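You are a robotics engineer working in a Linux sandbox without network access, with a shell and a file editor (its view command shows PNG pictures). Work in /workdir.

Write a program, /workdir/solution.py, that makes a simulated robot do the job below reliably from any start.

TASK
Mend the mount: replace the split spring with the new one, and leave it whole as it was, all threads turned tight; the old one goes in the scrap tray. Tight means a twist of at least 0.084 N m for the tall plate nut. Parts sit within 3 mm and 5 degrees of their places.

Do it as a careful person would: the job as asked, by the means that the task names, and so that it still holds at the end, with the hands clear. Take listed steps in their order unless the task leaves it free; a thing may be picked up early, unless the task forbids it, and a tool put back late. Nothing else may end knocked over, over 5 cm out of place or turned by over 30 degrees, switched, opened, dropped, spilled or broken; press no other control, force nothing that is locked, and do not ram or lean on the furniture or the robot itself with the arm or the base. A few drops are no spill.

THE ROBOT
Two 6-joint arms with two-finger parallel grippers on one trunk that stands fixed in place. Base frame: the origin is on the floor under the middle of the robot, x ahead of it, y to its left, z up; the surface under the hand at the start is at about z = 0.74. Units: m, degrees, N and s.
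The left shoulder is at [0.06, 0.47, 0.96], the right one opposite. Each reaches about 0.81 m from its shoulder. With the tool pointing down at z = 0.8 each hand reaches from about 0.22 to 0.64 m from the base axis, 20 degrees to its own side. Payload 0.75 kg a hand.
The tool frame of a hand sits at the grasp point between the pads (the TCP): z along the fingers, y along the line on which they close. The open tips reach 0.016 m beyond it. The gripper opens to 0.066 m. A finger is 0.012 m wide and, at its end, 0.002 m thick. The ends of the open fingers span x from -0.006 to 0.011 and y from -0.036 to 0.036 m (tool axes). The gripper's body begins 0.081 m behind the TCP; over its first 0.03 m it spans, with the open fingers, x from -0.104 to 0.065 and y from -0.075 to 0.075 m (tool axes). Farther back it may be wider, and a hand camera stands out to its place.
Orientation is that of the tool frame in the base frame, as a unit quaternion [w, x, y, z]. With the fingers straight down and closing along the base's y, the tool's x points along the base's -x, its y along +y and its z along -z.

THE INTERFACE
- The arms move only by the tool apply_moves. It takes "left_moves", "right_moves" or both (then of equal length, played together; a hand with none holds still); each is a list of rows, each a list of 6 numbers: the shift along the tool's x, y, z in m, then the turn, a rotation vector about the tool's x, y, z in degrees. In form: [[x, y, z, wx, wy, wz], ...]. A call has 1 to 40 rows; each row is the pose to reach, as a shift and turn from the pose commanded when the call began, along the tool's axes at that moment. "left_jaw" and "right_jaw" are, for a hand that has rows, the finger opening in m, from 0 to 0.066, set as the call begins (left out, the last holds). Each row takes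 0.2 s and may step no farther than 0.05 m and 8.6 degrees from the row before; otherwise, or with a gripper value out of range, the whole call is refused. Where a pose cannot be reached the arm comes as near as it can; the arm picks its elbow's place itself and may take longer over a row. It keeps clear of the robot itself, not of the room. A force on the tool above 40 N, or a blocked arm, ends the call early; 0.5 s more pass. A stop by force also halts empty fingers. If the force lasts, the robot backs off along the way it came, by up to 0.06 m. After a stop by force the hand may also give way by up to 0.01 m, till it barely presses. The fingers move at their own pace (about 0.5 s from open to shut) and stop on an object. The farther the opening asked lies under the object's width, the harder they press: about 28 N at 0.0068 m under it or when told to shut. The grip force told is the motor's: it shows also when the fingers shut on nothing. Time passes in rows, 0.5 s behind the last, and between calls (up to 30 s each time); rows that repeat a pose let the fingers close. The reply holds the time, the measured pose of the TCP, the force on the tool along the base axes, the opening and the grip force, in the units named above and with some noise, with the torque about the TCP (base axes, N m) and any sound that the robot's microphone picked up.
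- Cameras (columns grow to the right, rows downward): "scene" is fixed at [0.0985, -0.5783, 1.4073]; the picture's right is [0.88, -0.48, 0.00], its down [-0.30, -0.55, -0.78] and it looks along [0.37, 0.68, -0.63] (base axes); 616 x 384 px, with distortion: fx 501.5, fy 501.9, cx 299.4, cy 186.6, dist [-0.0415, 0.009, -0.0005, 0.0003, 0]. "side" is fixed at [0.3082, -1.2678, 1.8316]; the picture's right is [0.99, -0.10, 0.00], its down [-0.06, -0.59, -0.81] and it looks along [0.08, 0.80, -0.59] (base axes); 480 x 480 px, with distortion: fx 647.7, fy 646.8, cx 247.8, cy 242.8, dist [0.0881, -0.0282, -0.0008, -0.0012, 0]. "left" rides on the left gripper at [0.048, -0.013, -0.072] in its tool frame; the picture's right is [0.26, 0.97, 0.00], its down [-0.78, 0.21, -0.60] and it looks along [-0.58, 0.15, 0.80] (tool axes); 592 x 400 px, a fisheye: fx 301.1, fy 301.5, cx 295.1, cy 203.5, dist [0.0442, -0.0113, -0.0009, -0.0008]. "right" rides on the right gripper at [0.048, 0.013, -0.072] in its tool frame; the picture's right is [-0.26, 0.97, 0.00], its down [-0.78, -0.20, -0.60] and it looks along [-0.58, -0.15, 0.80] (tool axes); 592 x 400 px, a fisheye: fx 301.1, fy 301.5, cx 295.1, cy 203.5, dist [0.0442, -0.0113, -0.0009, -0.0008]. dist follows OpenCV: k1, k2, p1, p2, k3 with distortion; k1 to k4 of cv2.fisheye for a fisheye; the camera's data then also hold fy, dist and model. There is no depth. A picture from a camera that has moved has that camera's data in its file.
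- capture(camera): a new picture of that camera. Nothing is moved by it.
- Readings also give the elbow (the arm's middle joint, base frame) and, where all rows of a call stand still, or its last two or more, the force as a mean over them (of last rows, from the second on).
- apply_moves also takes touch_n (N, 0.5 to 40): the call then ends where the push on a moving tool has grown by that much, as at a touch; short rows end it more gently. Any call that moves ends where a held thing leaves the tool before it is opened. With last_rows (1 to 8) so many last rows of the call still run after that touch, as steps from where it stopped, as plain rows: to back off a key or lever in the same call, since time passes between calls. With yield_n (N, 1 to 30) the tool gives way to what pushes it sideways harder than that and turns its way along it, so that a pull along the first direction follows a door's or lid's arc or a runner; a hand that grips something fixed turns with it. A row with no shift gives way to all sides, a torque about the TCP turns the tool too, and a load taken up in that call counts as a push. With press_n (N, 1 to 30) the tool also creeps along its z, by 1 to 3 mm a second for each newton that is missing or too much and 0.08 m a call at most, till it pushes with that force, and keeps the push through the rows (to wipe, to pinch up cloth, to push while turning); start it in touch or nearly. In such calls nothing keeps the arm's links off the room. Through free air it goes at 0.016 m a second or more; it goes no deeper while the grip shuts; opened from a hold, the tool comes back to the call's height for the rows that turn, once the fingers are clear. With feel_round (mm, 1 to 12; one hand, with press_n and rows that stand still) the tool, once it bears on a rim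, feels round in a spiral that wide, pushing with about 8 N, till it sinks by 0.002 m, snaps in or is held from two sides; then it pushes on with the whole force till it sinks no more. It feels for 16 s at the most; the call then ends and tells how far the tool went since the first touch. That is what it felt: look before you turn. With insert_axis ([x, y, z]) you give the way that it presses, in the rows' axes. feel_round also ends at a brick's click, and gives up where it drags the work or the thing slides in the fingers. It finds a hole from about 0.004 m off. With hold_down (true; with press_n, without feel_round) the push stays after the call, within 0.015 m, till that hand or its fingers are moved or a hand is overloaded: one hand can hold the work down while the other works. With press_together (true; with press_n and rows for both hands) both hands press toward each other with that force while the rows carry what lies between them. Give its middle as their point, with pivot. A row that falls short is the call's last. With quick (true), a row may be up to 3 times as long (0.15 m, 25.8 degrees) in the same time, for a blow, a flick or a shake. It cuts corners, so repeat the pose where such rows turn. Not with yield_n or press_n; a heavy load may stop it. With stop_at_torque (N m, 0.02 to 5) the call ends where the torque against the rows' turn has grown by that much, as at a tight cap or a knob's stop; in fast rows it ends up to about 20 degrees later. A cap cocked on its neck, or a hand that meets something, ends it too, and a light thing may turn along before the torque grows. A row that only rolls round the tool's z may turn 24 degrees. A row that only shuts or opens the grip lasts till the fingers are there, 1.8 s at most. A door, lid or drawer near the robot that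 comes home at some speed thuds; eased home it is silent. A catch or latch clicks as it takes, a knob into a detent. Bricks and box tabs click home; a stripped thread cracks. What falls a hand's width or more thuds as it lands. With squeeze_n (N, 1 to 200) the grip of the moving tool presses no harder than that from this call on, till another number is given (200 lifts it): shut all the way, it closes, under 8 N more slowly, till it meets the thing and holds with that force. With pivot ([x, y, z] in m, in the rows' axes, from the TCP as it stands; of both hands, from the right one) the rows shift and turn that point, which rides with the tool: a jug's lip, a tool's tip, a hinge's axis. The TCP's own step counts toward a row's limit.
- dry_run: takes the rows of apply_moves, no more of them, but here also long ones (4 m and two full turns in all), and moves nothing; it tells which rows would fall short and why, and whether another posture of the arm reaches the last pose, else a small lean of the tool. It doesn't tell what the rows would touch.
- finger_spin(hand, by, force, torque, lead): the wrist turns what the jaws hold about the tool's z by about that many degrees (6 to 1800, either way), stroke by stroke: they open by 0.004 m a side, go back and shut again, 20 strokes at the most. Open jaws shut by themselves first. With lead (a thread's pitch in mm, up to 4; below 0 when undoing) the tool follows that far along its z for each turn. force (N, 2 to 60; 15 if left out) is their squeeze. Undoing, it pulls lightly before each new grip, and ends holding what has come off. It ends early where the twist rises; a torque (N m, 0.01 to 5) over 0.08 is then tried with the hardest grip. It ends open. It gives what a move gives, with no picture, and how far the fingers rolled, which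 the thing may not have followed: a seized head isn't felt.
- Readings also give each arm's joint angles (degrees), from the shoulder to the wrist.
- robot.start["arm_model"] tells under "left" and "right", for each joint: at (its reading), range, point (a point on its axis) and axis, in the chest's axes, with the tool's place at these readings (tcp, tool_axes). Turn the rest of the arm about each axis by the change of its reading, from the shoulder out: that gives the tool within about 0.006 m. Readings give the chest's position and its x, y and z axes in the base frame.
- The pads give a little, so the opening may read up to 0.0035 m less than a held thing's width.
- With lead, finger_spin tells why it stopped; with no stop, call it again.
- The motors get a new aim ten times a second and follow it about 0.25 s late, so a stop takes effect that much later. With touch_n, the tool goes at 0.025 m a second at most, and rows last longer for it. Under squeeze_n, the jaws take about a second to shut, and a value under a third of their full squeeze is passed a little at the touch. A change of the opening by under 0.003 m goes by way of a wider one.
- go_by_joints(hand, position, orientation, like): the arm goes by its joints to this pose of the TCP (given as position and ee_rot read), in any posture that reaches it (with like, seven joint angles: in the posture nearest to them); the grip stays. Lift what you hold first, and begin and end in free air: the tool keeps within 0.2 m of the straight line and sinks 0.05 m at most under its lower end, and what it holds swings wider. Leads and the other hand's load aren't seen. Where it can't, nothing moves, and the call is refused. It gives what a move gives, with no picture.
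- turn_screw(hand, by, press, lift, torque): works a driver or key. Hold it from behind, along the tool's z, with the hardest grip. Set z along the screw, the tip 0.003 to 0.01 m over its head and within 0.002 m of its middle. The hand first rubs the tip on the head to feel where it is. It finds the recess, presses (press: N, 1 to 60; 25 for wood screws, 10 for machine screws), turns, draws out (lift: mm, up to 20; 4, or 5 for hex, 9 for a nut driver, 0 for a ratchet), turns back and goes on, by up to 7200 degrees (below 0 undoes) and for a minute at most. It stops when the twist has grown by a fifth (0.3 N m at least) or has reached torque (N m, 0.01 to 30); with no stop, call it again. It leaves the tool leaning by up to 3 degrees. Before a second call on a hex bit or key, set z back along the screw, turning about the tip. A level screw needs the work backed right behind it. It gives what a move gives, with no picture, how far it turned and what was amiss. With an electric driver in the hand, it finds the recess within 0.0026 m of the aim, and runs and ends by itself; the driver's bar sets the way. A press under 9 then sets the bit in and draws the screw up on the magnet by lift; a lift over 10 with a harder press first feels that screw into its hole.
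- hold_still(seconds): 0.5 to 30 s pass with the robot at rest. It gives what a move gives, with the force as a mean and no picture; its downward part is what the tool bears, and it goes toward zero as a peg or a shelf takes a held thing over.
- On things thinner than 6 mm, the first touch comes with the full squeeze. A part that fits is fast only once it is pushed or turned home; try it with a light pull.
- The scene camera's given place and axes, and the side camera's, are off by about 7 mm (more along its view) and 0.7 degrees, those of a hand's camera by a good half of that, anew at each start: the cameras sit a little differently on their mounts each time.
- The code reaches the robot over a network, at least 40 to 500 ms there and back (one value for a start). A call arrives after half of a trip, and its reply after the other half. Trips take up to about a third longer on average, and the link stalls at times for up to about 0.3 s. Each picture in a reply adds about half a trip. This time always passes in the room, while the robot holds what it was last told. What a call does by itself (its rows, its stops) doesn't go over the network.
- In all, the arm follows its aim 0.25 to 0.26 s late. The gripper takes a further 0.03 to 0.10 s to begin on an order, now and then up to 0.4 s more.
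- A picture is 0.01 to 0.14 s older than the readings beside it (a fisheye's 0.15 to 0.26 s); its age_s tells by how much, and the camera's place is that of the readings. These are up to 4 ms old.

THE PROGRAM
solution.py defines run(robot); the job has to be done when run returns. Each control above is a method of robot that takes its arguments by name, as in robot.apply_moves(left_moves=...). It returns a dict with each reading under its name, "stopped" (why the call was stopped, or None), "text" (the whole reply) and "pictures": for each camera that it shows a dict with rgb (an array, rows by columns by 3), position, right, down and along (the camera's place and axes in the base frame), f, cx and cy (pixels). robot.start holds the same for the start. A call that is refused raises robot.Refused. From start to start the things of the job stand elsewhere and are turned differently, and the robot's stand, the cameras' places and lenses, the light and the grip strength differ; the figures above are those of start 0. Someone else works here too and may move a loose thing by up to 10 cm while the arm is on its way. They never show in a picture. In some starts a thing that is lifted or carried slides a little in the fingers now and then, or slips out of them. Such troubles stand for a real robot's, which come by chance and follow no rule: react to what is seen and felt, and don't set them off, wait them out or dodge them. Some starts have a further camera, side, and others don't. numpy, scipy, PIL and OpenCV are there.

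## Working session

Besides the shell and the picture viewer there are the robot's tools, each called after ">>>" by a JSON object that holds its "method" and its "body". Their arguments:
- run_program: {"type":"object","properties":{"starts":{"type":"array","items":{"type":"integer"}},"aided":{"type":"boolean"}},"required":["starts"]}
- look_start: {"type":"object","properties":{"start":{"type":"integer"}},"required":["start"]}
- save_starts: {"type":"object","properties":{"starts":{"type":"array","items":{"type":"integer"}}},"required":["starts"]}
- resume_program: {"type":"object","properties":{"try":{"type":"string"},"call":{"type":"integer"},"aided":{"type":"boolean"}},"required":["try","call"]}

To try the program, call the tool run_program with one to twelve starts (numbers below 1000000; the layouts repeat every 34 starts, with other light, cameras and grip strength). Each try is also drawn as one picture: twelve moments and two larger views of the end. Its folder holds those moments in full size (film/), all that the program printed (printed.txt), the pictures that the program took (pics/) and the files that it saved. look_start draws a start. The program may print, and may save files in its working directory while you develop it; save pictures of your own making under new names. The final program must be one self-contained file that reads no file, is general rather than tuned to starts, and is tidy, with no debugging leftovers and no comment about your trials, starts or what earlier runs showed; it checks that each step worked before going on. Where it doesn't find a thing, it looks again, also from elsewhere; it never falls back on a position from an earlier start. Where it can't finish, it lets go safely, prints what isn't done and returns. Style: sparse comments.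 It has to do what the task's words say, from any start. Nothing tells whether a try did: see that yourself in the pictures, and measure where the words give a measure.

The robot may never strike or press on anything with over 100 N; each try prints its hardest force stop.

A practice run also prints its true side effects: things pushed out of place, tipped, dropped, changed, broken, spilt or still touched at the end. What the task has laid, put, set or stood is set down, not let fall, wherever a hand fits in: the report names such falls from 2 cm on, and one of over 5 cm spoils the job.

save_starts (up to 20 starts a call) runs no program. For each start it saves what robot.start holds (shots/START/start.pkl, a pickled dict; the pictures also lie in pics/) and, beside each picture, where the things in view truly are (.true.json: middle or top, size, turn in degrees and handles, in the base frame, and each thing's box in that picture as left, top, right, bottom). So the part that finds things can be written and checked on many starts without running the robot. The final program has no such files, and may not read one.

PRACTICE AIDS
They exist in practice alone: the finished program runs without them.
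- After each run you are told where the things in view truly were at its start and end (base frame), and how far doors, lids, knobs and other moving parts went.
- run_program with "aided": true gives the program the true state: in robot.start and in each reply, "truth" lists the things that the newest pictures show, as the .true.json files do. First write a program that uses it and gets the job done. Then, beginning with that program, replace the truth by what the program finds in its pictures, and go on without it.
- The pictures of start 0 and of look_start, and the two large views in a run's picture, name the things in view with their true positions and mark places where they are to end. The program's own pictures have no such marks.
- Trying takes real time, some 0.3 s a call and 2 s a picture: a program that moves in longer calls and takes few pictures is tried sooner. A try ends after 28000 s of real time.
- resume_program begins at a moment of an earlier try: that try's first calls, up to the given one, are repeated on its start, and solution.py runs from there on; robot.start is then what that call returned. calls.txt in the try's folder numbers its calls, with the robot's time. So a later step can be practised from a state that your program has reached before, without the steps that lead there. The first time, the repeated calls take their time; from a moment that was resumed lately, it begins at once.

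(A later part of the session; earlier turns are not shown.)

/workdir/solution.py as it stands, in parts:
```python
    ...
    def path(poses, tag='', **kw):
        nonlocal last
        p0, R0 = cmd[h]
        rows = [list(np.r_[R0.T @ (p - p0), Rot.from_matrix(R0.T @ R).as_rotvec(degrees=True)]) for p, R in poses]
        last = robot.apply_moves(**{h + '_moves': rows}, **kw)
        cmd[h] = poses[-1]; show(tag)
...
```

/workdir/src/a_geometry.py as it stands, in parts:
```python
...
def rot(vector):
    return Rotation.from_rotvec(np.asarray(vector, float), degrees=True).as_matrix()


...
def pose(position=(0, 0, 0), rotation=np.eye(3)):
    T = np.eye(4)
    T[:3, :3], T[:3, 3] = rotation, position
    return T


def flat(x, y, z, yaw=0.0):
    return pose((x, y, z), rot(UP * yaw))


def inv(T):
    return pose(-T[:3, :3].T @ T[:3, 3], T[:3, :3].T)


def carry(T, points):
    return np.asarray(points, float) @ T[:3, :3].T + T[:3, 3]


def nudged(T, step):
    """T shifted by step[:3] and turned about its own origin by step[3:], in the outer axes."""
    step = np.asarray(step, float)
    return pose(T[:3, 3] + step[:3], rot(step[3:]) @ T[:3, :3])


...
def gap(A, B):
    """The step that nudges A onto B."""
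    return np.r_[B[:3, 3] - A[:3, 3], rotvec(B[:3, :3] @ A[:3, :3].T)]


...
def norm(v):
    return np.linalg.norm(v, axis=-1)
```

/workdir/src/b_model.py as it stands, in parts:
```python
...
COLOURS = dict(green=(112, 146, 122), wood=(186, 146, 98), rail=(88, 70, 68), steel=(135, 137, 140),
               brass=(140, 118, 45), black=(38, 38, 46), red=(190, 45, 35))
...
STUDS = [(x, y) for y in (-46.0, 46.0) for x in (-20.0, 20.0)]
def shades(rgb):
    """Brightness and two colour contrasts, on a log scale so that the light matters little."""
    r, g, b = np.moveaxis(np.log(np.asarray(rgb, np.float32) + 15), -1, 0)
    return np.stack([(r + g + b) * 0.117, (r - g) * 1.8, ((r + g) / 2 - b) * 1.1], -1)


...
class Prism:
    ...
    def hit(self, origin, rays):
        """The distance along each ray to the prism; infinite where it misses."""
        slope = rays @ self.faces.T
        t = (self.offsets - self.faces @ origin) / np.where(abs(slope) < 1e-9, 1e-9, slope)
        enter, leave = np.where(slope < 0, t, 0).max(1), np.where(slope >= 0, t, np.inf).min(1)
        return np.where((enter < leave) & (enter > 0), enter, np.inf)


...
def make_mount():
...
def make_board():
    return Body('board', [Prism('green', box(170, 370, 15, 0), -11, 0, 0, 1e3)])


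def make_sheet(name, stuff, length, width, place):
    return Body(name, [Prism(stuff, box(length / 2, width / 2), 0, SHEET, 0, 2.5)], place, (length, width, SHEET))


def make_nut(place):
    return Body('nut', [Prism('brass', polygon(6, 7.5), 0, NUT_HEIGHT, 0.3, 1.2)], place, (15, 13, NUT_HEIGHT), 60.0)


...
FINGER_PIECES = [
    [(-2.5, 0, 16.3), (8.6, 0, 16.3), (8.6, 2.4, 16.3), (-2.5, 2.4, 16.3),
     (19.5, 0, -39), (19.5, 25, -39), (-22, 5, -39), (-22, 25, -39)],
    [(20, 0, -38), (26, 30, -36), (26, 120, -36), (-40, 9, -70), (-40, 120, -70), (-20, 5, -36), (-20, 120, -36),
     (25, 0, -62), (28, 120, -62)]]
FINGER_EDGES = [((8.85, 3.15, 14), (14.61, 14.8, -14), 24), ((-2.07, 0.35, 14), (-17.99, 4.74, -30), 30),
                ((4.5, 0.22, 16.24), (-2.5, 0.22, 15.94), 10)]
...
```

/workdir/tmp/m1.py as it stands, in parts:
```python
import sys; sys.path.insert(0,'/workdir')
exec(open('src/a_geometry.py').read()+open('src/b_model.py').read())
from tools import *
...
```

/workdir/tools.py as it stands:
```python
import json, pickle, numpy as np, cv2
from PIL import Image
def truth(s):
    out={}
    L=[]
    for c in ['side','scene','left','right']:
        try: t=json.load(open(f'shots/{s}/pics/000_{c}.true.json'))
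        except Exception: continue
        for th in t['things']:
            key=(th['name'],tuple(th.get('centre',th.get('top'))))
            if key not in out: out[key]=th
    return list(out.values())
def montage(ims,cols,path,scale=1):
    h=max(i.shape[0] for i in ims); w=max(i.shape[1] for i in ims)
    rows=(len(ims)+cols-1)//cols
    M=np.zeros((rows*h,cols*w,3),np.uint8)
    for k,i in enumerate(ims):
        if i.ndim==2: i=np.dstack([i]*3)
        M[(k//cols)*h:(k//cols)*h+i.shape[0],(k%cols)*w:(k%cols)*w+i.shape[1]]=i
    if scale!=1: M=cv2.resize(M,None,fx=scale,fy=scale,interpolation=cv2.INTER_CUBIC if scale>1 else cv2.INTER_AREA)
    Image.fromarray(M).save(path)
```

View /workdir/tmp/a.png

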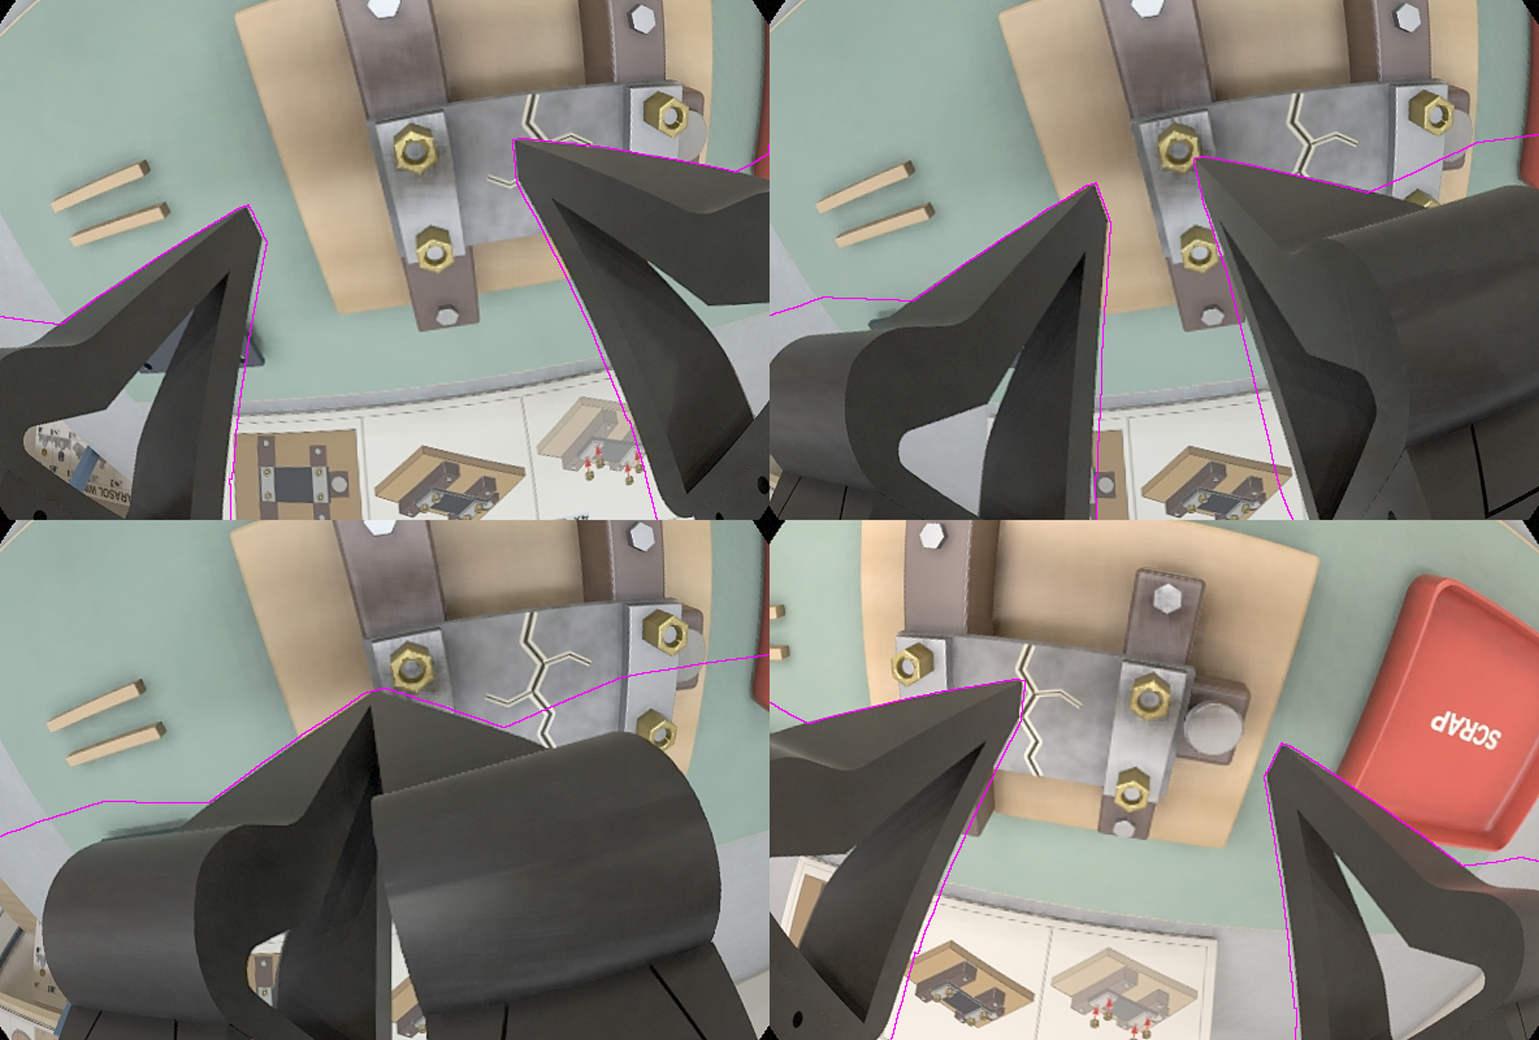

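```bash
cd /workdir && python - <<'EOF'
s=open('src/b_model.py').read()
a=s.index("    [(20, 0, -38)"); b=s.index("FINGER_EDGES")
s=s[:a]+"""    [(19.5, 0, -39), (23, 20, -41), (23, 120, -41), (-40, 10, -70), (-40, 120, -70), (-20, 5, -36), (-20, 120, -36),
     (24, 0, -62), (26, 120, -62)]]
"""+s[b:]
open('src/b_model.py','w').write(s)
EOF
cat > src/c_vision.py <<'EOF'
# ---------------------------------------------------------------- seeing

def sample(image, uv, border=cv2.BORDER_REPLICATE):
    uv = np.asarray(uv, np.float32)
    return cv2.remap(image, uv[..., 0], uv[..., 1], cv2.INTER_LINEAR, borderMode=border)


def profiles(image, uv, normals, steps):
    """The image across each edge point, averaged a little along the edge."""
    along = np.c_[-normals[:, 1], normals[:, 0]]
    line = uv[:, None] + steps[None, :, None] * normals[:, None]
    return sum(sample(image, line + k * along[:, None]) for k in (-1.5, -0.5, 0.5, 1.5)) / 4


def summit(values, steps):
    """Where each row peaks, between samples, and how high (0 for a peak at the row's end)."""
    best = values.argmax(1)
    j, rows = best.clip(1, len(steps) - 2), np.arange(len(best))
    a, b, c = values[rows, j - 1], values[rows, j], values[rows, j + 1]
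    part = np.clip(0.5 * (a - c) / np.minimum(a - 2 * b + c, -1e-6), -1, 1)
    return steps[j] + (steps[1] - steps[0]) * part, np.where(best == j, b, 0)


class View:
    """A hand camera's picture. tool is the hand's pose in the world, eye the camera's in the hand."""

    def __init__(self, picture, tool, eye, opening):
        self.rgb = picture['rgb'].astype(np.float32)
        self.shades = shades(cv2.GaussianBlur(self.rgb, (0, 0), 0.6))
        self.focal, self.centre = np.array([picture['f'], picture['fy']]), np.array([picture['cx'], picture['cy']])
        self.lens = np.r_[picture['dist'][::-1], 1.0]
        self.tool, self.eye, self.opening = tool, eye, opening
        self.clear = self.unhidden()

    def pixels(self, q):
        r = np.hypot(q[..., 0], q[..., 1]) + 1e-9
        angle = np.arctan2(r, q[..., 2])
        return q[..., :2] * (angle * np.polyval(self.lens, angle ** 2) / r)[..., None] * self.focal + self.centre

    def project(self, points):
        return self.pixels(carry(inv(self.tool @ self.eye), points))

    def rays(self, uv):
        xy = (uv - self.centre) / self.focal
        angle = d = norm(xy) + 1e-9
        for _ in range(6):
            angle = d / np.polyval(self.lens, angle ** 2)
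        return np.c_[xy * (np.sin(angle) / d)[:, None], np.cos(angle)] @ (self.tool @ self.eye)[:3, :3].T

    def unhidden(self):
        """1 where the picture shows the scene, 0 on the fingers and at its rim."""
        clear = np.zeros(self.rgb.shape[:2], np.uint8)
        cv2.circle(clear, tuple(int(c) for c in self.centre), 330, 1, -1)
        clear[[0, -1]] = clear[:, [0, -1]] = 0
        part = np.linspace(0, 1, 12)[None, :, None]
        for side in (-1, 1):
            for piece in FINGER_PIECES:
                q = carry(inv(self.eye), (np.array(piece) + [0, self.opening / 2, 0]) * [1, side, 1])
                hull = cv2.convexHull((q[:, :2] / np.maximum(q[:, 2:], 0.5)).astype(np.float32))[:, 0]
                hull = np.c_[hull, np.ones(len(hull))]
                hull /= norm(hull)[:, None]
                rim = (hull[:, None] * (1 - part) + np.roll(hull, -1, 0)[:, None] * part).reshape(-1, 3)
                cv2.fillPoly(clear, [self.pixels(rim).round().astype(np.int32)], 0)
        return cv2.erode(clear, np.ones((7, 7), np.uint8)).astype(np.float32)

    def shows(self, uv):
        return sample(self.clear, uv[None], cv2.BORDER_CONSTANT)[0] > 0.99

    def cast(self, bodies, uv):
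        """The number of the prism that each pixel shows (-1 for none) and its distance."""
        origin, rays = (self.tool @ self.eye)[:3, 3], self.rays(uv)
        depth = np.array([prism.hit(carry(inv(b.pose), origin), rays @ b.pose[:3, :3])
                          for b in bodies for prism in b.prisms])
        return np.where(np.isfinite(depth.min(0)), depth.argmin(0), -1), depth.min(0)

    def outline(self, bodies, wanted):
        """The points of the wanted bodies' edges that show against another material."""
        prisms = [(b, prism) for b in bodies for prism in b.prisms]
        own = np.concatenate([np.full(len(p.points), k) for k, (b, p) in enumerate(prisms) if b in wanted])
        points = np.vstack([carry(b.pose, p.points) for b, p in prisms if b in wanted])
        tangents = np.vstack([p.tangents @ b.pose[:3, :3].T for b, p in prisms if b in wanted])
        uv = self.project(points)
        along = (self.project(points + 0.1 * tangents) - uv) * 10
        distance = norm(points - (self.tool @ self.eye)[:3, 3])
        keep = self.shows(uv) & (norm(along) * distance > 0.3 * self.focal[0])
        own, points, uv, along, distance = (a[keep] for a in (own, points, uv, along, distance))
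        normals = np.c_[along[:, 1], -along[:, 0]] / norm(along)[:, None]
        rounding = np.array([p.rounding for _, p in prisms])[own]
        bulge = rounding * self.focal[0] / distance
        aside = (bulge + 1.8)[:, None] * normals
        seen, depth = self.cast(bodies, np.vstack([uv + aside, uv - aside, uv]))
        ahead, behind, _ = seen.reshape(3, -1)
        flip = ahead == own
        normals[flip] *= -1
        inner, outer = np.where(flip, ahead, behind), np.where(flip, behind, ahead)
        shade = np.array([p.shade for _, p in prisms])
        contrast = shade[outer] - shade[own]
        keep = (inner == own) & (outer >= 0) & (norm(contrast) > 0.1)
        keep &= depth.reshape(3, -1)[2] > distance - 2.5 * rounding - 3
        owner = np.array([bodies.index(b) for b, _ in prisms])[own]
        return [a[keep] for a in (owner, points, uv + bulge[:, None] * normals, normals, contrast)]

    def edge_offsets(self, uv, normals, contrast, reach):
        """How far along its normal each edge truly lies: picked by colour, placed by brightness."""
        steps = np.arange(-reach - 1.5, reach + 1.51, 0.5)
        line = profiles(self.shades, uv, normals, steps)
        unit = contrast / norm(contrast)[:, None] ** 2
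        rough, match = summit(((line[:, 6:] - line[:, :-6]) * unit[:, None]).sum(-1), steps[3:-3])
        steps = np.arange(-2.25, 2.3, 0.25)
        line = profiles(self.rgb, uv + rough[:, None] * normals, normals, steps)
        fine, sharp = summit(norm(line[:, 6:] - line[:, :-6]), steps[3:-3])
        offsets = rough + fine
        return offsets, (match > 0.25) & (sharp > 6) & self.shows(uv + offsets[:, None] * normals)

    def fit(self, bodies, slack, tool_slack=None, held=None, reaches=(12, 8, 5, 3, 3)):
        """Move the tool and the bodies till their edges lie on the picture's.

        slack gives, for each body whose edges count, how far it may shift and turn in its own
        axes (None: it is fixed). Returns each body's count of matched and of visible points.
        """
        movers = [b for b in slack if slack[b] is not None]
        spread = np.concatenate([tool_slack or [1e-4] * 6] + [slack[b] for b in movers])
        moved = np.zeros(len(spread))
        for reach in reaches:
            owner, points, uv, normals, contrast = self.outline(bodies, slack)
            if not len(uv):
                return {b: (0, 0) for b in slack}
            offsets, found = self.edge_offsets(uv, normals, contrast, reach)
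            plain = self.project(points)
            slope = np.stack([((self.project(points + 0.1 * e) - plain) * normals).sum(1) * 10 for e in np.eye(3)], 1)

            def rates(T):
                local = slope @ T[:3, :3]
                return np.c_[local, np.radians(np.cross(carry(inv(T), points), local))]

            A = np.hstack([-rates(self.tool)] + [rates(b.pose) * (owner == bodies.index(b))[:, None] for b in movers])
            step = np.zeros(len(spread))
            for scale in np.geomspace(reach / 2, reach / 6, 8):
                weight = found / (1 + ((offsets - A @ step) / scale) ** 2) / (2 * scale) ** 2
                step = np.linalg.solve(A.T @ (A * weight[:, None]) + np.diag(spread ** -2.0),
                                       A.T @ (weight * offsets) - moved / spread ** 2)
            moved += step
            grip = inv(self.tool) @ held.pose if held else None
            self.tool = self.tool @ pose(step[:3], rot(step[3:6]))
            if held:
                held.pose = self.tool @ grip
            for b, s in zip(movers, step[6:].reshape(-1, 6)):
                b.pose = b.pose @ pose(s[:3], rot(s[3:]))
        matched = found & (abs(offsets - A @ step) < 0.9)
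        return {b: (int(matched[owner == bodies.index(b)].sum()), int((owner == bodies.index(b)).sum())) for b in slack}

    def likely_places(self, body, middle, radius, level=0.0, count=4):
        """Where a patch of the body's colour and outline lies on that level, the best first."""
        stuff, (length, width, height) = body.prisms[0].stuff, body.size
        palette = shades(list(COLOURS.values()))
        image = shades(cv2.GaussianBlur(self.rgb, (0, 0), 1.0))
        alike = norm(image[:, :, None] - palette).argmin(2) == list(COLOURS).index(stuff)
        cell = max(1.0, width / 24)
        axis = np.arange(-radius - length, radius + length, cell)
        x, y = np.meshgrid(axis + middle[0], axis + middle[1])
        uv = self.project(np.stack([x, y, np.full_like(x, level + 0.7 * height)], -1))
        known = sample(self.clear, uv, cv2.BORDER_CONSTANT)
        alike = sample(alike.astype(np.float32), uv) * known
        n = int(0.8 * length / cell + 0.4 * width / cell) + 4
        u, v = np.meshgrid(np.arange(-n, n + 1) * cell, np.arange(-n, n + 1) * cell)
        yaws = np.arange(0, 180, 4.0 if width > 100 else 7.5) if body.period > 60 else [0.0]
        scores = []
        for a in np.radians(yaws):
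            beyond = np.maximum(abs(u * np.cos(a) + v * np.sin(a)) - length / 2,
                                abs(v * np.cos(a) - u * np.sin(a)) - width / 2)
            shares = []
            for region in (beyond < 0, (beyond > cell) & (beyond < 5 * cell)):
                kernel = (region / region.sum()).astype(np.float32)
                shares.append(cv2.filter2D(alike, -1, kernel) / np.maximum(cv2.filter2D(known, -1, kernel), 0.6))
            scores.append(shares[0] - shares[1])
        best, turn = np.max(scores, 0), np.argmax(scores, 0)
        best[np.hypot(x - middle[0], y - middle[1]) > radius] = 0
        places = []
        while len(places) < count and best.max() > 0.2:
            k = np.unravel_index(best.argmax(), best.shape)
            places.append(flat(x[k], y[k], level, yaws[turn[k]]))
            best[np.hypot(x - x[k], y - y[k]) < 0.6 * width] = 0
        return places


def find_eye(picture, side):
    """The camera's pose in the tool frame, from the edges of the wide open fingers."""
    s = 1 if side == 'right' else -1
    axes = np.array([[-0.2563 * s, 0.9666, 0], [-0.7759, -0.2055 * s, -0.5964], [-0.5765, -0.1531 * s, 0.8026]]).T
    nominal = pose((48.25, 12.87 * s, -72.8), Rotation.from_matrix(axes).as_matrix())
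    view = View(picture, np.eye(4), nominal, 66.0)
    points, tangents, inside = [], [], []
    for mirror in np.array([[1, -1, 1], [1, 1, 1]]):
        for a, b, n in FINGER_EDGES:
            points.append((np.linspace(a, b, n) + [0, 33, 0]) * mirror)
            tangents.append(np.tile(np.subtract(b, a) * mirror * 0.01, (n, 1)))
            inside.append(np.tile(np.array([3, 34, -2]) * mirror, (n, 1)))
    points, tangents, inside = np.vstack(points), np.vstack(tangents), np.vstack(inside)
    uv = view.project(points)
    normals = (view.project(points + tangents) - uv)[:, ::-1] * [1, -1]
    normals *= (np.sign(((uv - view.project(inside)) * normals).sum(1)) / norm(normals))[:, None]
    grey = view.rgb.mean(2)
    soft = np.log(cv2.GaussianBlur(grey, (0, 0), 1.5) + 20)
    shifts = np.mgrid[-11:12, -11:12, -13:14].reshape(3, -1).T
    trial = view.project(points[None] - shifts[:, None])
    rise = sample(cv2.Sobel(soft, -1, 1, 0), trial) * normals[:, 0] + sample(cv2.Sobel(soft, -1, 0, 1), trial) * normals[:, 1]
    x = np.r_[shifts[rise.clip(-1, 1.5).mean(1).argmax()], 0.0, 0.0, 0.0]

    def across(x):
        view.eye = nudged(nominal, x)
        return (view.project(points) * normals).sum(1)

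    prior = np.array([4, 4, 4, 0.3, 0.3, 0.3]) ** -2.0
    for reach in (5, 5, 3, 2, 2, 2):
        A = np.stack([across(x + 0.01 * e) - across(x) for e in np.eye(6)], 1) / 0.01
        uv = view.project(points)
        steps = np.arange(-reach - 1.5, reach + 1.51, 0.5)
        line = profiles(np.log(grey + 20), uv, normals, steps)
        rough, contrast = summit(line[:, 6:] - line[:, :-6], steps[3:-3])
        steps = np.arange(-2.25, 2.3, 0.25)
        line = profiles(grey, uv + rough[:, None] * normals, normals, steps)
        fine, sharp = summit(line[:, 6:] - line[:, :-6], steps[3:-3])
        weight = ((contrast > 0.2) & (sharp > 6)) / (1 + ((rough + fine) * 5 / reach) ** 2) / 0.3 ** 2
        x += np.linalg.solve(A.T @ (A * weight[:, None]) + np.diag(prior), A.T @ (weight * (rough + fine)) - prior * x)
    return nudged(nominal, x), float((weight > 5).mean())


EOF
cat > dbg.py <<'EOF'
def overlay(view, bodies, wanted=None, k=2):
    im = cv2.resize(view.rgb.astype(np.uint8), None, fx=k, fy=k, interpolation=cv2.INTER_CUBIC)
    owner, points, uv, normals, contrast = view.outline(bodies, wanted or [b for b in bodies if b.name != 'board'])
    if len(uv):
        off, found = view.edge_offsets(uv, normals, contrast, 3)
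        for u, o, f in zip(uv, off, found):
            cv2.circle(im, tuple(((u + .5) * k - .5).round().astype(int).tolist()), 1, (0, 255, 255) if f and abs(o) < .9 else (255, 0, 255), -1)
    return im
EOF
cat > tmp/v1.py <<'EOF'
import sys,time; sys.path.insert(0,'/workdir')
exec(''.join(open(f).read() for f in ['src/a_geometry.py','src/b_model.py','src/c_vision.py','dbg.py']))
from tools import *
np.set_printoptions(suppress=True,linewidth=200,precision=2)
p,X=pickle.load(open('tmp/fing.pkl','rb'))
def readpose(r,h):
    w,x,y,z=r[h+'_ee_rot']; return pose(np.array(r[h+'_position'])*1e3,Rotation.from_quat([x,y,z,w]).as_matrix())
ims=[]
for s in range(34):
    r=pickle.load(open(f'shots/{s}/start.pkl','rb')); c=np.array([t for t in truth(s) if t['name']=='rocker spring mount'][0]['centre'])*1e3
    for h in('left','right'):
        t0=time.time(); pic=r['pictures'][h]; eye,ok=find_eye(pic,h); t1=time.time()
        T=readpose(r,h); v=View(pic,T,eye,66.)
        mount=make_mount(); board=make_board()
        old=make_sheet('old','steel',123,58,flat(0,0,46,90)); plates=[make_sheet('plate','steel',58,24,flat(0,y,52)) for y in(-46,46)]
        nuts=[make_nut(flat(x,y,58)) for x,y in STUDS]; B=[board,mount,old]+plates+nuts
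        P=v.likely_places(mount,(450,0),300,751.,2); t2=time.time()
        out=[]
        for pl in P:
            for a in(0,180):
                v.tool=inv(pl@flat(0,0,0,a))@T
                q=v.fit(B,{b:None for b in B[1:]},[40,40,40,8,8,8],reaches=(16,14,10,6,4,3,3))
                out.append((q[mount][0],q[mount],v.tool,pl))
        t3=time.time()
        out.sort(key=lambda o:-o[0]); v.tool=out[0][2]
        print(s,h,'eye',eye[:3,3],round(ok,2),[o[1] for o in out],'dp',v.tool[:3,3]+[c[0],c[1],751]-T[:3,3],gap(T,v.tool)[3:],'t %.1f %.1f %.1f'%(t1-t0,t2-t1,t3-t2))
        if s<2: ims.append(overlay(v,B,k=1.3))
montage(ims,2,'tmp/a.png')
EOF
python tmp/v1.py
```

```text
0 left eye [ 47.71 -11.6  -69.07] 0.98 [(146, 389), (74, 384), (21, 486), (20, 527)] dp [-5.53  1.53  2.35] [-1.56  2.5  -5.4 ] t 0.7 0.5 1.6
0 right eye [ 42.7   10.82 -68.29] 0.96 [(228, 285), (152, 326), (59, 538), (51, 467)] dp [ 1.95 -5.4   1.42] [-1.81  1.68  1.64] t 0.7 0.5 1.7
1 left eye [ 54.84 -12.13 -76.58] 0.96 [(123, 325), (70, 321), (25, 242), (22, 211)] dp [-3.23  1.64  6.5 ] [-1.84  1.51 -1.99] t 0.6 0.5 1.3
1 right eye [ 51.16  16.35 -74.49] 0.95 [(130, 267), (86, 286), (49, 390), (43, 422)] dp [-1.62 -7.96  0.42] [-0.63  2.57  0.6 ] t 0.5 0.5 1.2
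2 left eye [ 49.98  -9.31 -69.83] 0.95 [(220, 400), (85, 369), (23, 250), (16, 231)] dp [-2.37 -1.06 -0.21] [ 0.3  -1.67 -2.5 ] t 0.5 0.5 1.6
2 right eye [ 48.81  14.17 -74.08] 0.96 [(201, 367), (122, 321), (114, 320), (85, 346)] dp [ 1.69  0.41 -0.09] [-3.01 -3.41  1.8 ] t 0.6 0.5 1.6
3 left eye [ 45.28 -10.65 -72.57] 0.94 [(236, 416), (116, 373), (33, 263), (20, 256)] dp [ 0.18 -4.11  1.4 ] [ 0.41 -2.25  2.52] t 0.6 0.5 1.3
3 right eye [ 50.78  14.57 -74.55] 0.98 [(203, 398), (151, 497), (93, 417), (75, 424)] dp [-2.58  0.77  1.26] [ 0.25 -0.31 -0.3 ] t 0.7 0.5 1.8
4 left eye [ 45.99 -14.58 -67.82] 0.98 [(203, 365), (95, 334)] dp [-2.93  6.22  4.46] [0.22 3.93 0.87] t 0.6 0.5 0.6
4 right eye [ 49.77  14.42 -74.65] 0.97 [(184, 381), (87, 392), (15, 217), (10, 207)] dp [-0.05  1.51  1.52] [-0.36 -1.25  0.72] t 0.5 0.5 1.3
5 left eye [ 45.93 -14.07 -69.23] 0.93 [(198, 407), (95, 395), (36, 267), (20, 235)] dp [-1.28 -8.87  2.77] [ 1.14 -5.86 -4.01] t 0.7 0.5 1.3
5 right eye [ 48.06  13.97 -73.81] 0.94 [(122, 338), (70, 338), (59, 347), (49, 338)] dp [-1.62 -0.64  3.31] [ 0.78  1.8  -0.7 ] t 0.5 0.7 1.4
6 left eye [ 52.7  -12.08 -79.07] 0.97 [(154, 358), (76, 368), (34, 323), (22, 277)] dp [-2.95  3.25  3.4 ] [-1.75  3.32  3.11] t 0.6 0.5 1.3
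6 right eye [ 48.87  11.96 -76.95] 0.98 [(220, 325), (129, 356), (56, 543), (49, 543)] dp [ 2.02 -1.79  2.57] [-1.74 -1.36  2.01] t 0.5 0.5 1.7
7 left eye [ 45.54 -11.99 -70.62] 0.98 [(182, 421), (79, 410), (36, 287), (22, 267)] dp [-1.91 -1.31 -0.29] [ 1.7  -3.19  2.34] t 0.7 0.5 1.6
7 right eye [ 47.9   12.06 -76.17] 0.93 [(158, 320), (126, 464), (93, 327), (75, 465)] dp [ 0.48 -0.29 -3.27] [-2.34 -2.61  1.51] t 0.6 0.5 1.5
8 left eye [ 49.64 -10.77 -67.93] 0.95 [(247, 402), (131, 351), (35, 537), (21, 548)] dp [-3.4   0.14  5.62] [-1.18  1.73  0.67] t 0.7 0.5 1.8
8 right eye [ 47.1   12.98 -75.9 ] 0.98 [(63, 290), (53, 280), (50, 267), (30, 217)] dp [63.39  4.45  3.6 ] [-2.62 -3.97  0.  ] t 0.6 0.6 1.7
9 left eye [ 43.13 -10.57 -69.31] 0.95 [(200, 412), (76, 365), (32, 254), (22, 226)] dp [-0.91  1.78 -0.47] [ 1.3   0.21 -1.52] t 0.6 0.5 1.1
9 right eye [ 49.45  13.47 -76.33] 0.97 [(179, 397), (77, 398), (12, 325), (11, 329)] dp [-1.87  1.39  0.13] [ 0.65 -0.44 -2.04] t 0.5 0.5 1.3
10 left eye [ 45.01 -17.56 -70.27] 0.91 [(105, 336), (89, 494), (87, 463), (57, 334)] dp [-1.6   2.5   3.03] [-1.2   1.98 -1.42] t 0.5 0.5 1.3
10 right eye [ 46.31  16.63 -71.95] 0.95 [(189, 345), (139, 357), (124, 340), (117, 404)] dp [-3.14  5.83  1.89] [ 0.54 -2.3   0.66] t 0.6 0.4 1.4
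11 left eye [ 45.25 -15.11 -72.91] 0.95 [(224, 389), (108, 346)] dp [ 1.08 -2.31  1.16] [ 2.43 -1.74 -0.21] t 0.6 0.5 0.6
11 right eye [ 48.93  12.57 -71.44] 0.97 [(178, 324), (89, 346), (47, 517), (29, 491)] dp [ 1.88 -2.94  0.74] [-2.11 -0.76  1.31] t 0.4 0.4 1.4
12 left eye [ 45.39 -13.86 -68.98] 0.95 [(173, 411), (79, 492), (73, 410), (46, 494)] dp [-6.18 -2.4   3.71] [-3.04  1.52 -3.73] t 0.6 0.5 1.8
12 right eye [ 49.72  14.45 -66.57] 0.97 [(141, 347), (81, 340), (15, 202), (10, 238)] dp [-2.11 -0.35  3.74] [ 2.39  1.53 -0.22] t 0.7 0.6 1.6
13 left eye [ 45.8  -13.98 -69.47] 0.95 [(151, 290), (67, 255), (21, 215), (19, 188)] dp [-0.35 -0.41  0.13] [ 1.13 -1.98  4.07] t 0.7 0.6 1.4
13 right eye [ 54.23  16.79 -76.09] 0.96 [(146, 355), (78, 391), (32, 286), (23, 291)] dp [-2.16  0.81 -0.55] [ 0.41 -0.31  1.63] t 0.7 0.5 1.5
14 left eye [ 48.13 -16.4  -70.01] 0.97 [(141, 362), (63, 319), (38, 256), (23, 233)] dp [-6.94  1.42  4.14] [-2.99  3.16  3.33] t 0.7 0.6 1.6
14 right eye [ 51.48  10.39 -82.  ] 0.98 [(195, 419), (159, 459), (153, 472), (67, 428)] dp [-6.44 -0.09  0.7 ] [ 2.28  0.4  -2.72] t 0.8 0.7 1.8
15 left eye [ 49.03 -16.77 -72.2 ] 0.95 [(139, 318), (70, 330), (34, 205), (27, 228)] dp [-4.83 -1.75  4.43] [-3.65  1.25  3.65] t 0.6 0.5 1.8
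15 right eye [ 42.81   9.14 -69.93] 0.96 [(55, 223), (52, 253), (44, 242), (36, 212)] dp [ 43.3  201.92 -19.74] [  -5.49    7.1  -177.9 ] t 0.7 0.6 1.3
16 left eye [ 50.25  -9.44 -81.  ] 0.91 [(161, 398), (66, 386)] dp [-5.07 -1.33  3.76] [-2.61  1.99 -3.41] t 0.7 0.6 0.8
16 right eye [ 46.76  14.21 -67.27] 0.92 [(284, 377), (181, 411), (125, 462), (79, 489)] dp [-4.78  7.61  2.92] [ 1.7  -1.85  0.21] t 0.6 0.5 1.8
17 left eye [ 43.59  -9.97 -65.15] 0.98 [(176, 430), (77, 408), (47, 284), (31, 249)] dp [-3.63 -1.69  1.67] [-0.8  -1.43 -0.41] t 1.0 0.8 1.7
17 right eye [ 49.33  12.33 -76.44] 0.89 [(133, 419), (70, 358), (24, 465), (22, 484)] dp [-7.48 -1.24  2.46] [3.98 3.76 1.56] t 0.7 0.5 1.7
18 left eye [ 51.38 -15.95 -76.  ] 0.97 [(248, 446), (112, 431)] dp [-7.84 -3.78  3.2 ] [-2.36  0.27  3.54] t 0.8 0.6 0.8
18 right eye [ 48.15  13.76 -70.34] 0.94 [(220, 362), (144, 534), (99, 349), (70, 460)] dp [ 1.79 -0.12  0.59] [-2.07 -2.83 -0.72] t 0.7 0.6 2.2
19 left eye [ 49.57 -15.69 -75.23] 0.97 [(203, 405), (82, 410), (22, 341), (7, 280)] dp [-1.04  3.75  4.15] [0.09 1.06 0.44] t 0.7 0.5 1.7
19 right eye [ 45.52  11.78 -72.19] 0.94 [(173, 395), (63, 404), (59, 557), (41, 527)] dp [-4.33 -0.03 -2.58] [0.77 0.67 2.27] t 0.6 0.5 1.8
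20 left eye [ 47.49 -11.53 -70.26] 0.98 [(174, 322), (95, 310), (56, 272), (41, 287)] dp [-0.7   3.93  2.85] [ 0.69  1.16 -3.92] t 0.6 0.5 1.3
20 right eye [ 46.52   7.67 -68.08] 0.95 [(177, 315), (129, 455), (126, 473), (76, 324)] dp [-1.42  9.39 -0.64] [-0.22 -4.53  4.4 ] t 0.7 0.5 2.1
21 left eye [ 49.2  -14.35 -65.43] 0.96 [(163, 364), (86, 337), (33, 196), (14, 150)] dp [1.89 0.9  2.5 ] [ 1.76 -2.41  1.01] t 0.7 0.5 1.5
21 right eye [ 50.63  14.55 -79.79] 0.95 [(126, 286), (125, 289), (111, 342), (66, 286)] dp [-311.11   11.46   -3.99] [ 0.64 -1.37  2.97] t 0.7 0.5 1.4
22 left eye [ 47.98 -14.95 -73.86] 0.89 [(170, 387), (63, 365), (23, 279), (17, 213)] dp [-0.14  6.33  2.1 ] [0.57 2.12 0.5 ] t 0.7 0.5 1.3
22 right eye [ 45.01  13.17 -69.06] 0.95 [(126, 304), (104, 490), (96, 466), (56, 281)] dp [0.17 3.53 1.64] [-0.75 -2.14  3.38] t 0.6 0.5 1.5
23 left eye [ 53.47 -12.8  -71.72] 0.95 [(209, 422), (95, 433), (36, 241), (31, 223)] dp [ 1.35  3.17 -0.68] [ 1.86 -0.82  1.31] t 0.6 0.5 1.4
23 right eye [ 51.24  15.43 -75.48] 0.98 [(56, 304), (55, 261), (52, 239), (48, 390)] dp [ 148.63 -136.5   -34.42] [13.37 12.66 92.22] t 0.6 0.5 1.3
24 left eye [ 46.87 -13.15 -72.04] 0.94 [(135, 347), (66, 341), (36, 321), (35, 320)] dp [-2.55  3.99  4.09] [-0.58  2.39  2.71] t 0.4 0.5 1.2
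24 right eye [ 48.3   14.95 -72.55] 0.95 [(222, 358), (126, 396), (33, 547), (30, 533)] dp [1.72 2.34 0.87] [-1.36 -2.69  2.6 ] t 0.5 0.5 1.7
25 left eye [ 46.75 -14.86 -75.83] 0.95 [(165, 367), (80, 363), (45, 218), (37, 172)] dp [-3.9   2.19  3.46] [-1.71  1.86 -2.86] t 0.6 0.5 1.4
25 right eye [ 45.74  12.61 -66.62] 0.97 [(123, 330), (56, 322), (13, 219), (7, 208)] dp [-1.32 -3.76  4.43] [ 1.07  2.92 -0.35] t 0.6 0.5 1.0
26 left eye [ 50.81 -14.48 -77.84] 0.96 [(164, 341), (81, 380), (57, 463), (44, 471)] dp [-1.29 -1.92 -0.67] [ 1.08 -2.86 -1.59] t 0.5 0.5 1.9
26 right eye [ 48.06  13.27 -73.71] 0.96 [(170, 372), (133, 481), (96, 332), (82, 539)] dp [-4.09  6.22  1.12] [ 0.86 -2.38 -0.71] t 0.7 0.6 1.9
27 left eye [ 45.68 -13.8  -70.2 ] 0.98 [(164, 274), (85, 254)] dp [-0.98  2.25  1.31] [ 0.07  0.34 -0.25] t 0.7 0.6 0.9
27 right eye [ 50.76  17.41 -75.85] 0.96 [(243, 397), (149, 494), (140, 502), (131, 385)] dp [-2.3   0.75  0.74] [ 1.12  0.21 -0.49] t 0.7 0.6 2.5
28 left eye [ 48.9  -12.4  -73.99] 0.95 [(178, 424), (73, 399), (22, 275), (21, 292)] dp [-4.49 -2.96  2.17] [-1.95 -0.45  1.9 ] t 0.8 0.5 1.5
28 right eye [ 45.37   9.71 -68.37] 0.95 [(139, 336), (89, 318), (52, 448), (29, 480)] dp [-2.44 -0.52  2.41] [ 2.12  1.79 -2.15] t 0.7 1.0 1.9
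29 left eye [ 52.44 -11.25 -71.95] 0.95 [(204, 426), (93, 410), (51, 364), (39, 341)] dp [-6.73 -1.59  6.71] [-4.94  3.92  3.83] t 0.7 0.5 1.7
29 right eye [ 48.38   9.63 -70.05] 0.95 [(169, 424), (73, 436), (16, 271), (8, 317)] dp [-4.24 -2.3   2.36] [2.39 1.76 0.34] t 0.7 0.7 1.4
30 left eye [ 50.3  -12.38 -69.6 ] 0.91 [(172, 400), (74, 388), (52, 282), (40, 286)] dp [-5.23 -0.7   1.91] [-0.99 -0.65  5.9 ] t 0.7 0.6 1.5
30 right eye [ 49.    13.41 -74.37] 0.98 [(62, 304), (54, 315), (45, 313), (41, 358)] dp [60.51 -2.17  9.35] [-2.07 -0.55 -1.34] t 0.7 0.6 1.7
31 left eye [ 44.3  -14.87 -72.56] 0.94 [(130, 290), (43, 290), (35, 203), (35, 228)] dp [-3.07  1.13  0.89] [-1.59  1.32 -3.49] t 0.7 0.6 1.3
31 right eye [ 50.88   9.97 -80.39] 0.9 [(136, 336), (65, 329), (17, 237), (15, 226)] dp [  2.71 -11.41   3.17] [-0.06  4.35  3.12] t 0.7 0.7 1.2
32 left eye [ 46.82 -13.32 -76.65] 0.97 [(127, 236), (70, 226)] dp [-0.15 -4.05  1.21] [ 0.77 -2.94 -1.58] t 0.8 0.5 0.9
32 right eye [ 51.23  19.57 -81.79] 0.95 [(77, 290), (45, 273), (34, 190), (34, 252)] dp [  9.   469.65 -17.32] [  -0.31   -3.49 -175.37] t 0.5 0.5 1.3
33 left eye [ 45.22 -17.15 -74.6 ] 0.95 [(187, 326), (95, 342), (17, 266), (10, 290)] dp [-1.94  2.12  3.95] [-0.41  2.24 -1.38] t 0.7 0.5 1.4
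33 right eye [ 51.66  14.71 -73.91] 0.98 [(202, 399), (95, 449), (93, 408), (45, 327)] dp [  2.01 -10.11   4.43] [-1.59  2.51 -3.31] t 0.9 0.6 1.9
```

View /workdir/tmp/a.png

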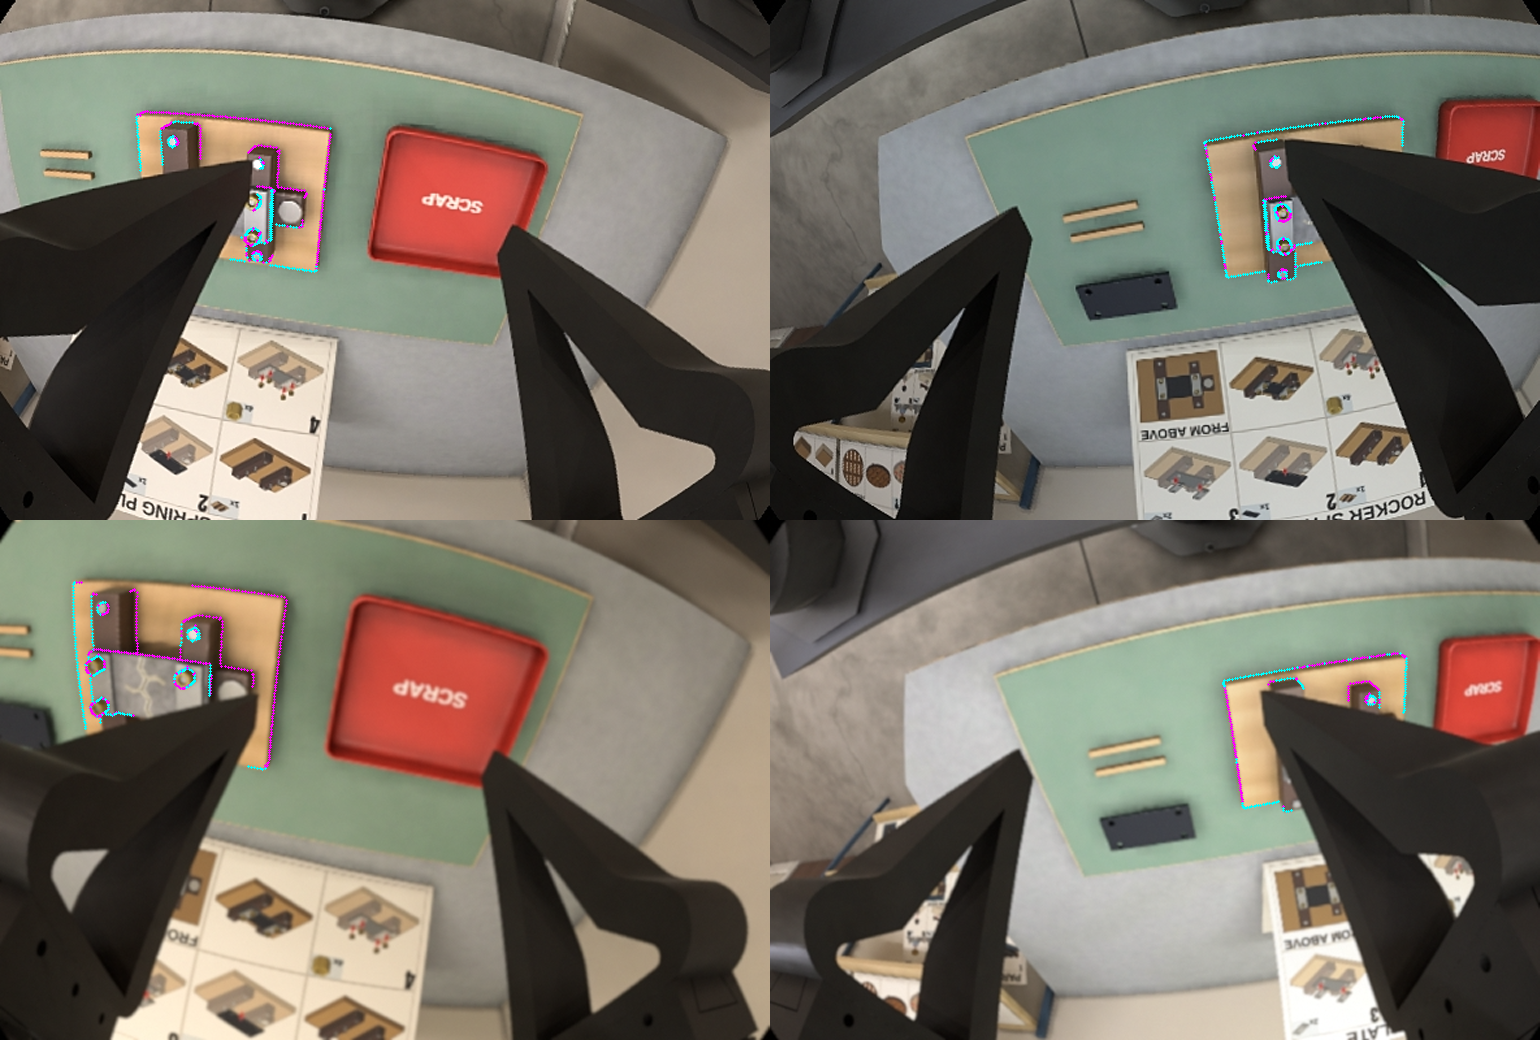

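```bash
cd /workdir && cat ba.py; python -c "
import pickle
P,D=pickle.load(open('tmp/ba.pkl','rb')); print({k:round(float(v),2) for k,v in P.items()})"
```

```text
from vis0 import *
from tools import *
import sys
PAR.update(tx0=-25.,tx1=2.,ty0=-283.,ty1=-197.,tw=4.,bz=16.,bR=5.5,bh=3.,kz=34.,dz=36.,dy=78.,dR=13.,ky0=58.,ky1=92.,sw=12.,ly=-46.,br=.8)
D=pickle.load(open('tmp/ba.pkl','rb'))[1]
free=[k for k in PAR if k not in('ox','oy','oX','oY','nx','ny','rz','ex','ey','ez','py','nr','nz','tz','ky0','pw')]
for it in range(8):
    S=model(PAR); H=np.zeros((len(free),)*2); g=np.zeros(len(free)); tot=[]
    cnt=[s.samples()[2] for s in S]
    def pts(p):
        S=model(p); return np.vstack([s.samples(c)[0] for s,c in zip(S,cnt)]),np.array([s.rnd for s in S])
    P0,r0=pts(PAR); dP=[pts({**PAR,k:PAR[k]+.01}) for k in free]
    for j,(pic,R,t,mask) in enumerate(D):
        R,t,m=fit(pic,R,t,S,(5,) if it<3 else (3,),mask=mask); D[j]=(pic,R,t,mask)
        f=lambda R,t,P,rn:((proj(pic,R,t,P[m['idx']])-m['q'])*m['n']).sum(1)+rn[m['own']]*pic['f']/np.linalg.norm(P[m['idx']]-t,axis=1)
        r=f(R,t,P0,r0); w=(4 if j<13 else 1)/(1+(r/(1. if it<3 else .5))**2); tot.append(r)
        A=np.array([(f(R,t,*d)-r)/.01 for d in dP]).T
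        B=np.array([(f(Rot.from_rotvec(e[:3]/100).as_matrix()@R,t+e[3:],P0,r0)-r)/.01 for e in np.eye(6)*.01]).T
        sw=np.sqrt(w)[:,None]; A*=sw; B*=sw; rr=r*sw[:,0]
        A-=B@np.linalg.lstsq(B,A,rcond=None)[0]
        H+=A.T@A; g+=A.T@rr
    dx=-np.linalg.solve(H+.3*np.eye(len(free)),g)*1.1
    for k,d in zip(free,dx): PAR[k]+=d
    print(it,np.median(abs(np.concatenate(tot))),abs(dx).max())
sd=np.sqrt(np.diag(np.linalg.inv(H+.01*np.eye(len(free)))))
print({k:(round(float(PAR[k]),2),round(float(s),2)) for k,s in zip(free,sd)})
pickle.dump((PAR,D),open('tmp/ba.pkl','wb'))
S=model(PAR); ims=[]
for pic,R,t,mask in [D[i] for i in(0,4,6,8,9,11)]:
    R,t,m=fit(pic,R,t,S,(3,3),mask=mask); ims.append(draw(pic,R,t,S,m,1.5))
montage(ims,2,'tmp/a.png')
{'bx': 84.35, 'by': 109.09, 'bz': 16.6, 'br': -0.51, 'lx': 79.66, 'lw': 15.78, 'ly': -46.05, 'sx': 61.8, 'sw': 12.7, 'sy': 45.93, 'rz': 46.0, 'rr': 1.01, 'lbx': 68.08, 'lby': -45.99, 'sbx': 53.13, 'sby': 46.02, 'bh': 3.98, 'bR': 5.32, 'kx': 17.65, 'ky0': 58.0, 'ky1': 92.2, 'kz': 36.52, 'dy': 78.23, 'dR': 12.64, 'dz': 36.54, 'tx0': -28.95, 'tx1': -1.02, 'tw': 3.58, 'ty0': -284.38, 'ty1': -195.49, 'tz': 9.0, 'hx': 28.75, 'hy': 61.34, 'py': 46.0, 'pw': 12.0, 'nx': 20.0, 'ny': 46.0, 'nR': 7.5, 'nz': 69.0, 'nr': 0.3, 'ox': 15.0, 'oy': 0.0, 'oX': 170.0, 'oY': 370.0, 'ex': 95.0, 'ey': -240.0, 'ez': 15.0, 'ew': 28.92, 'el': 61.24}
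```

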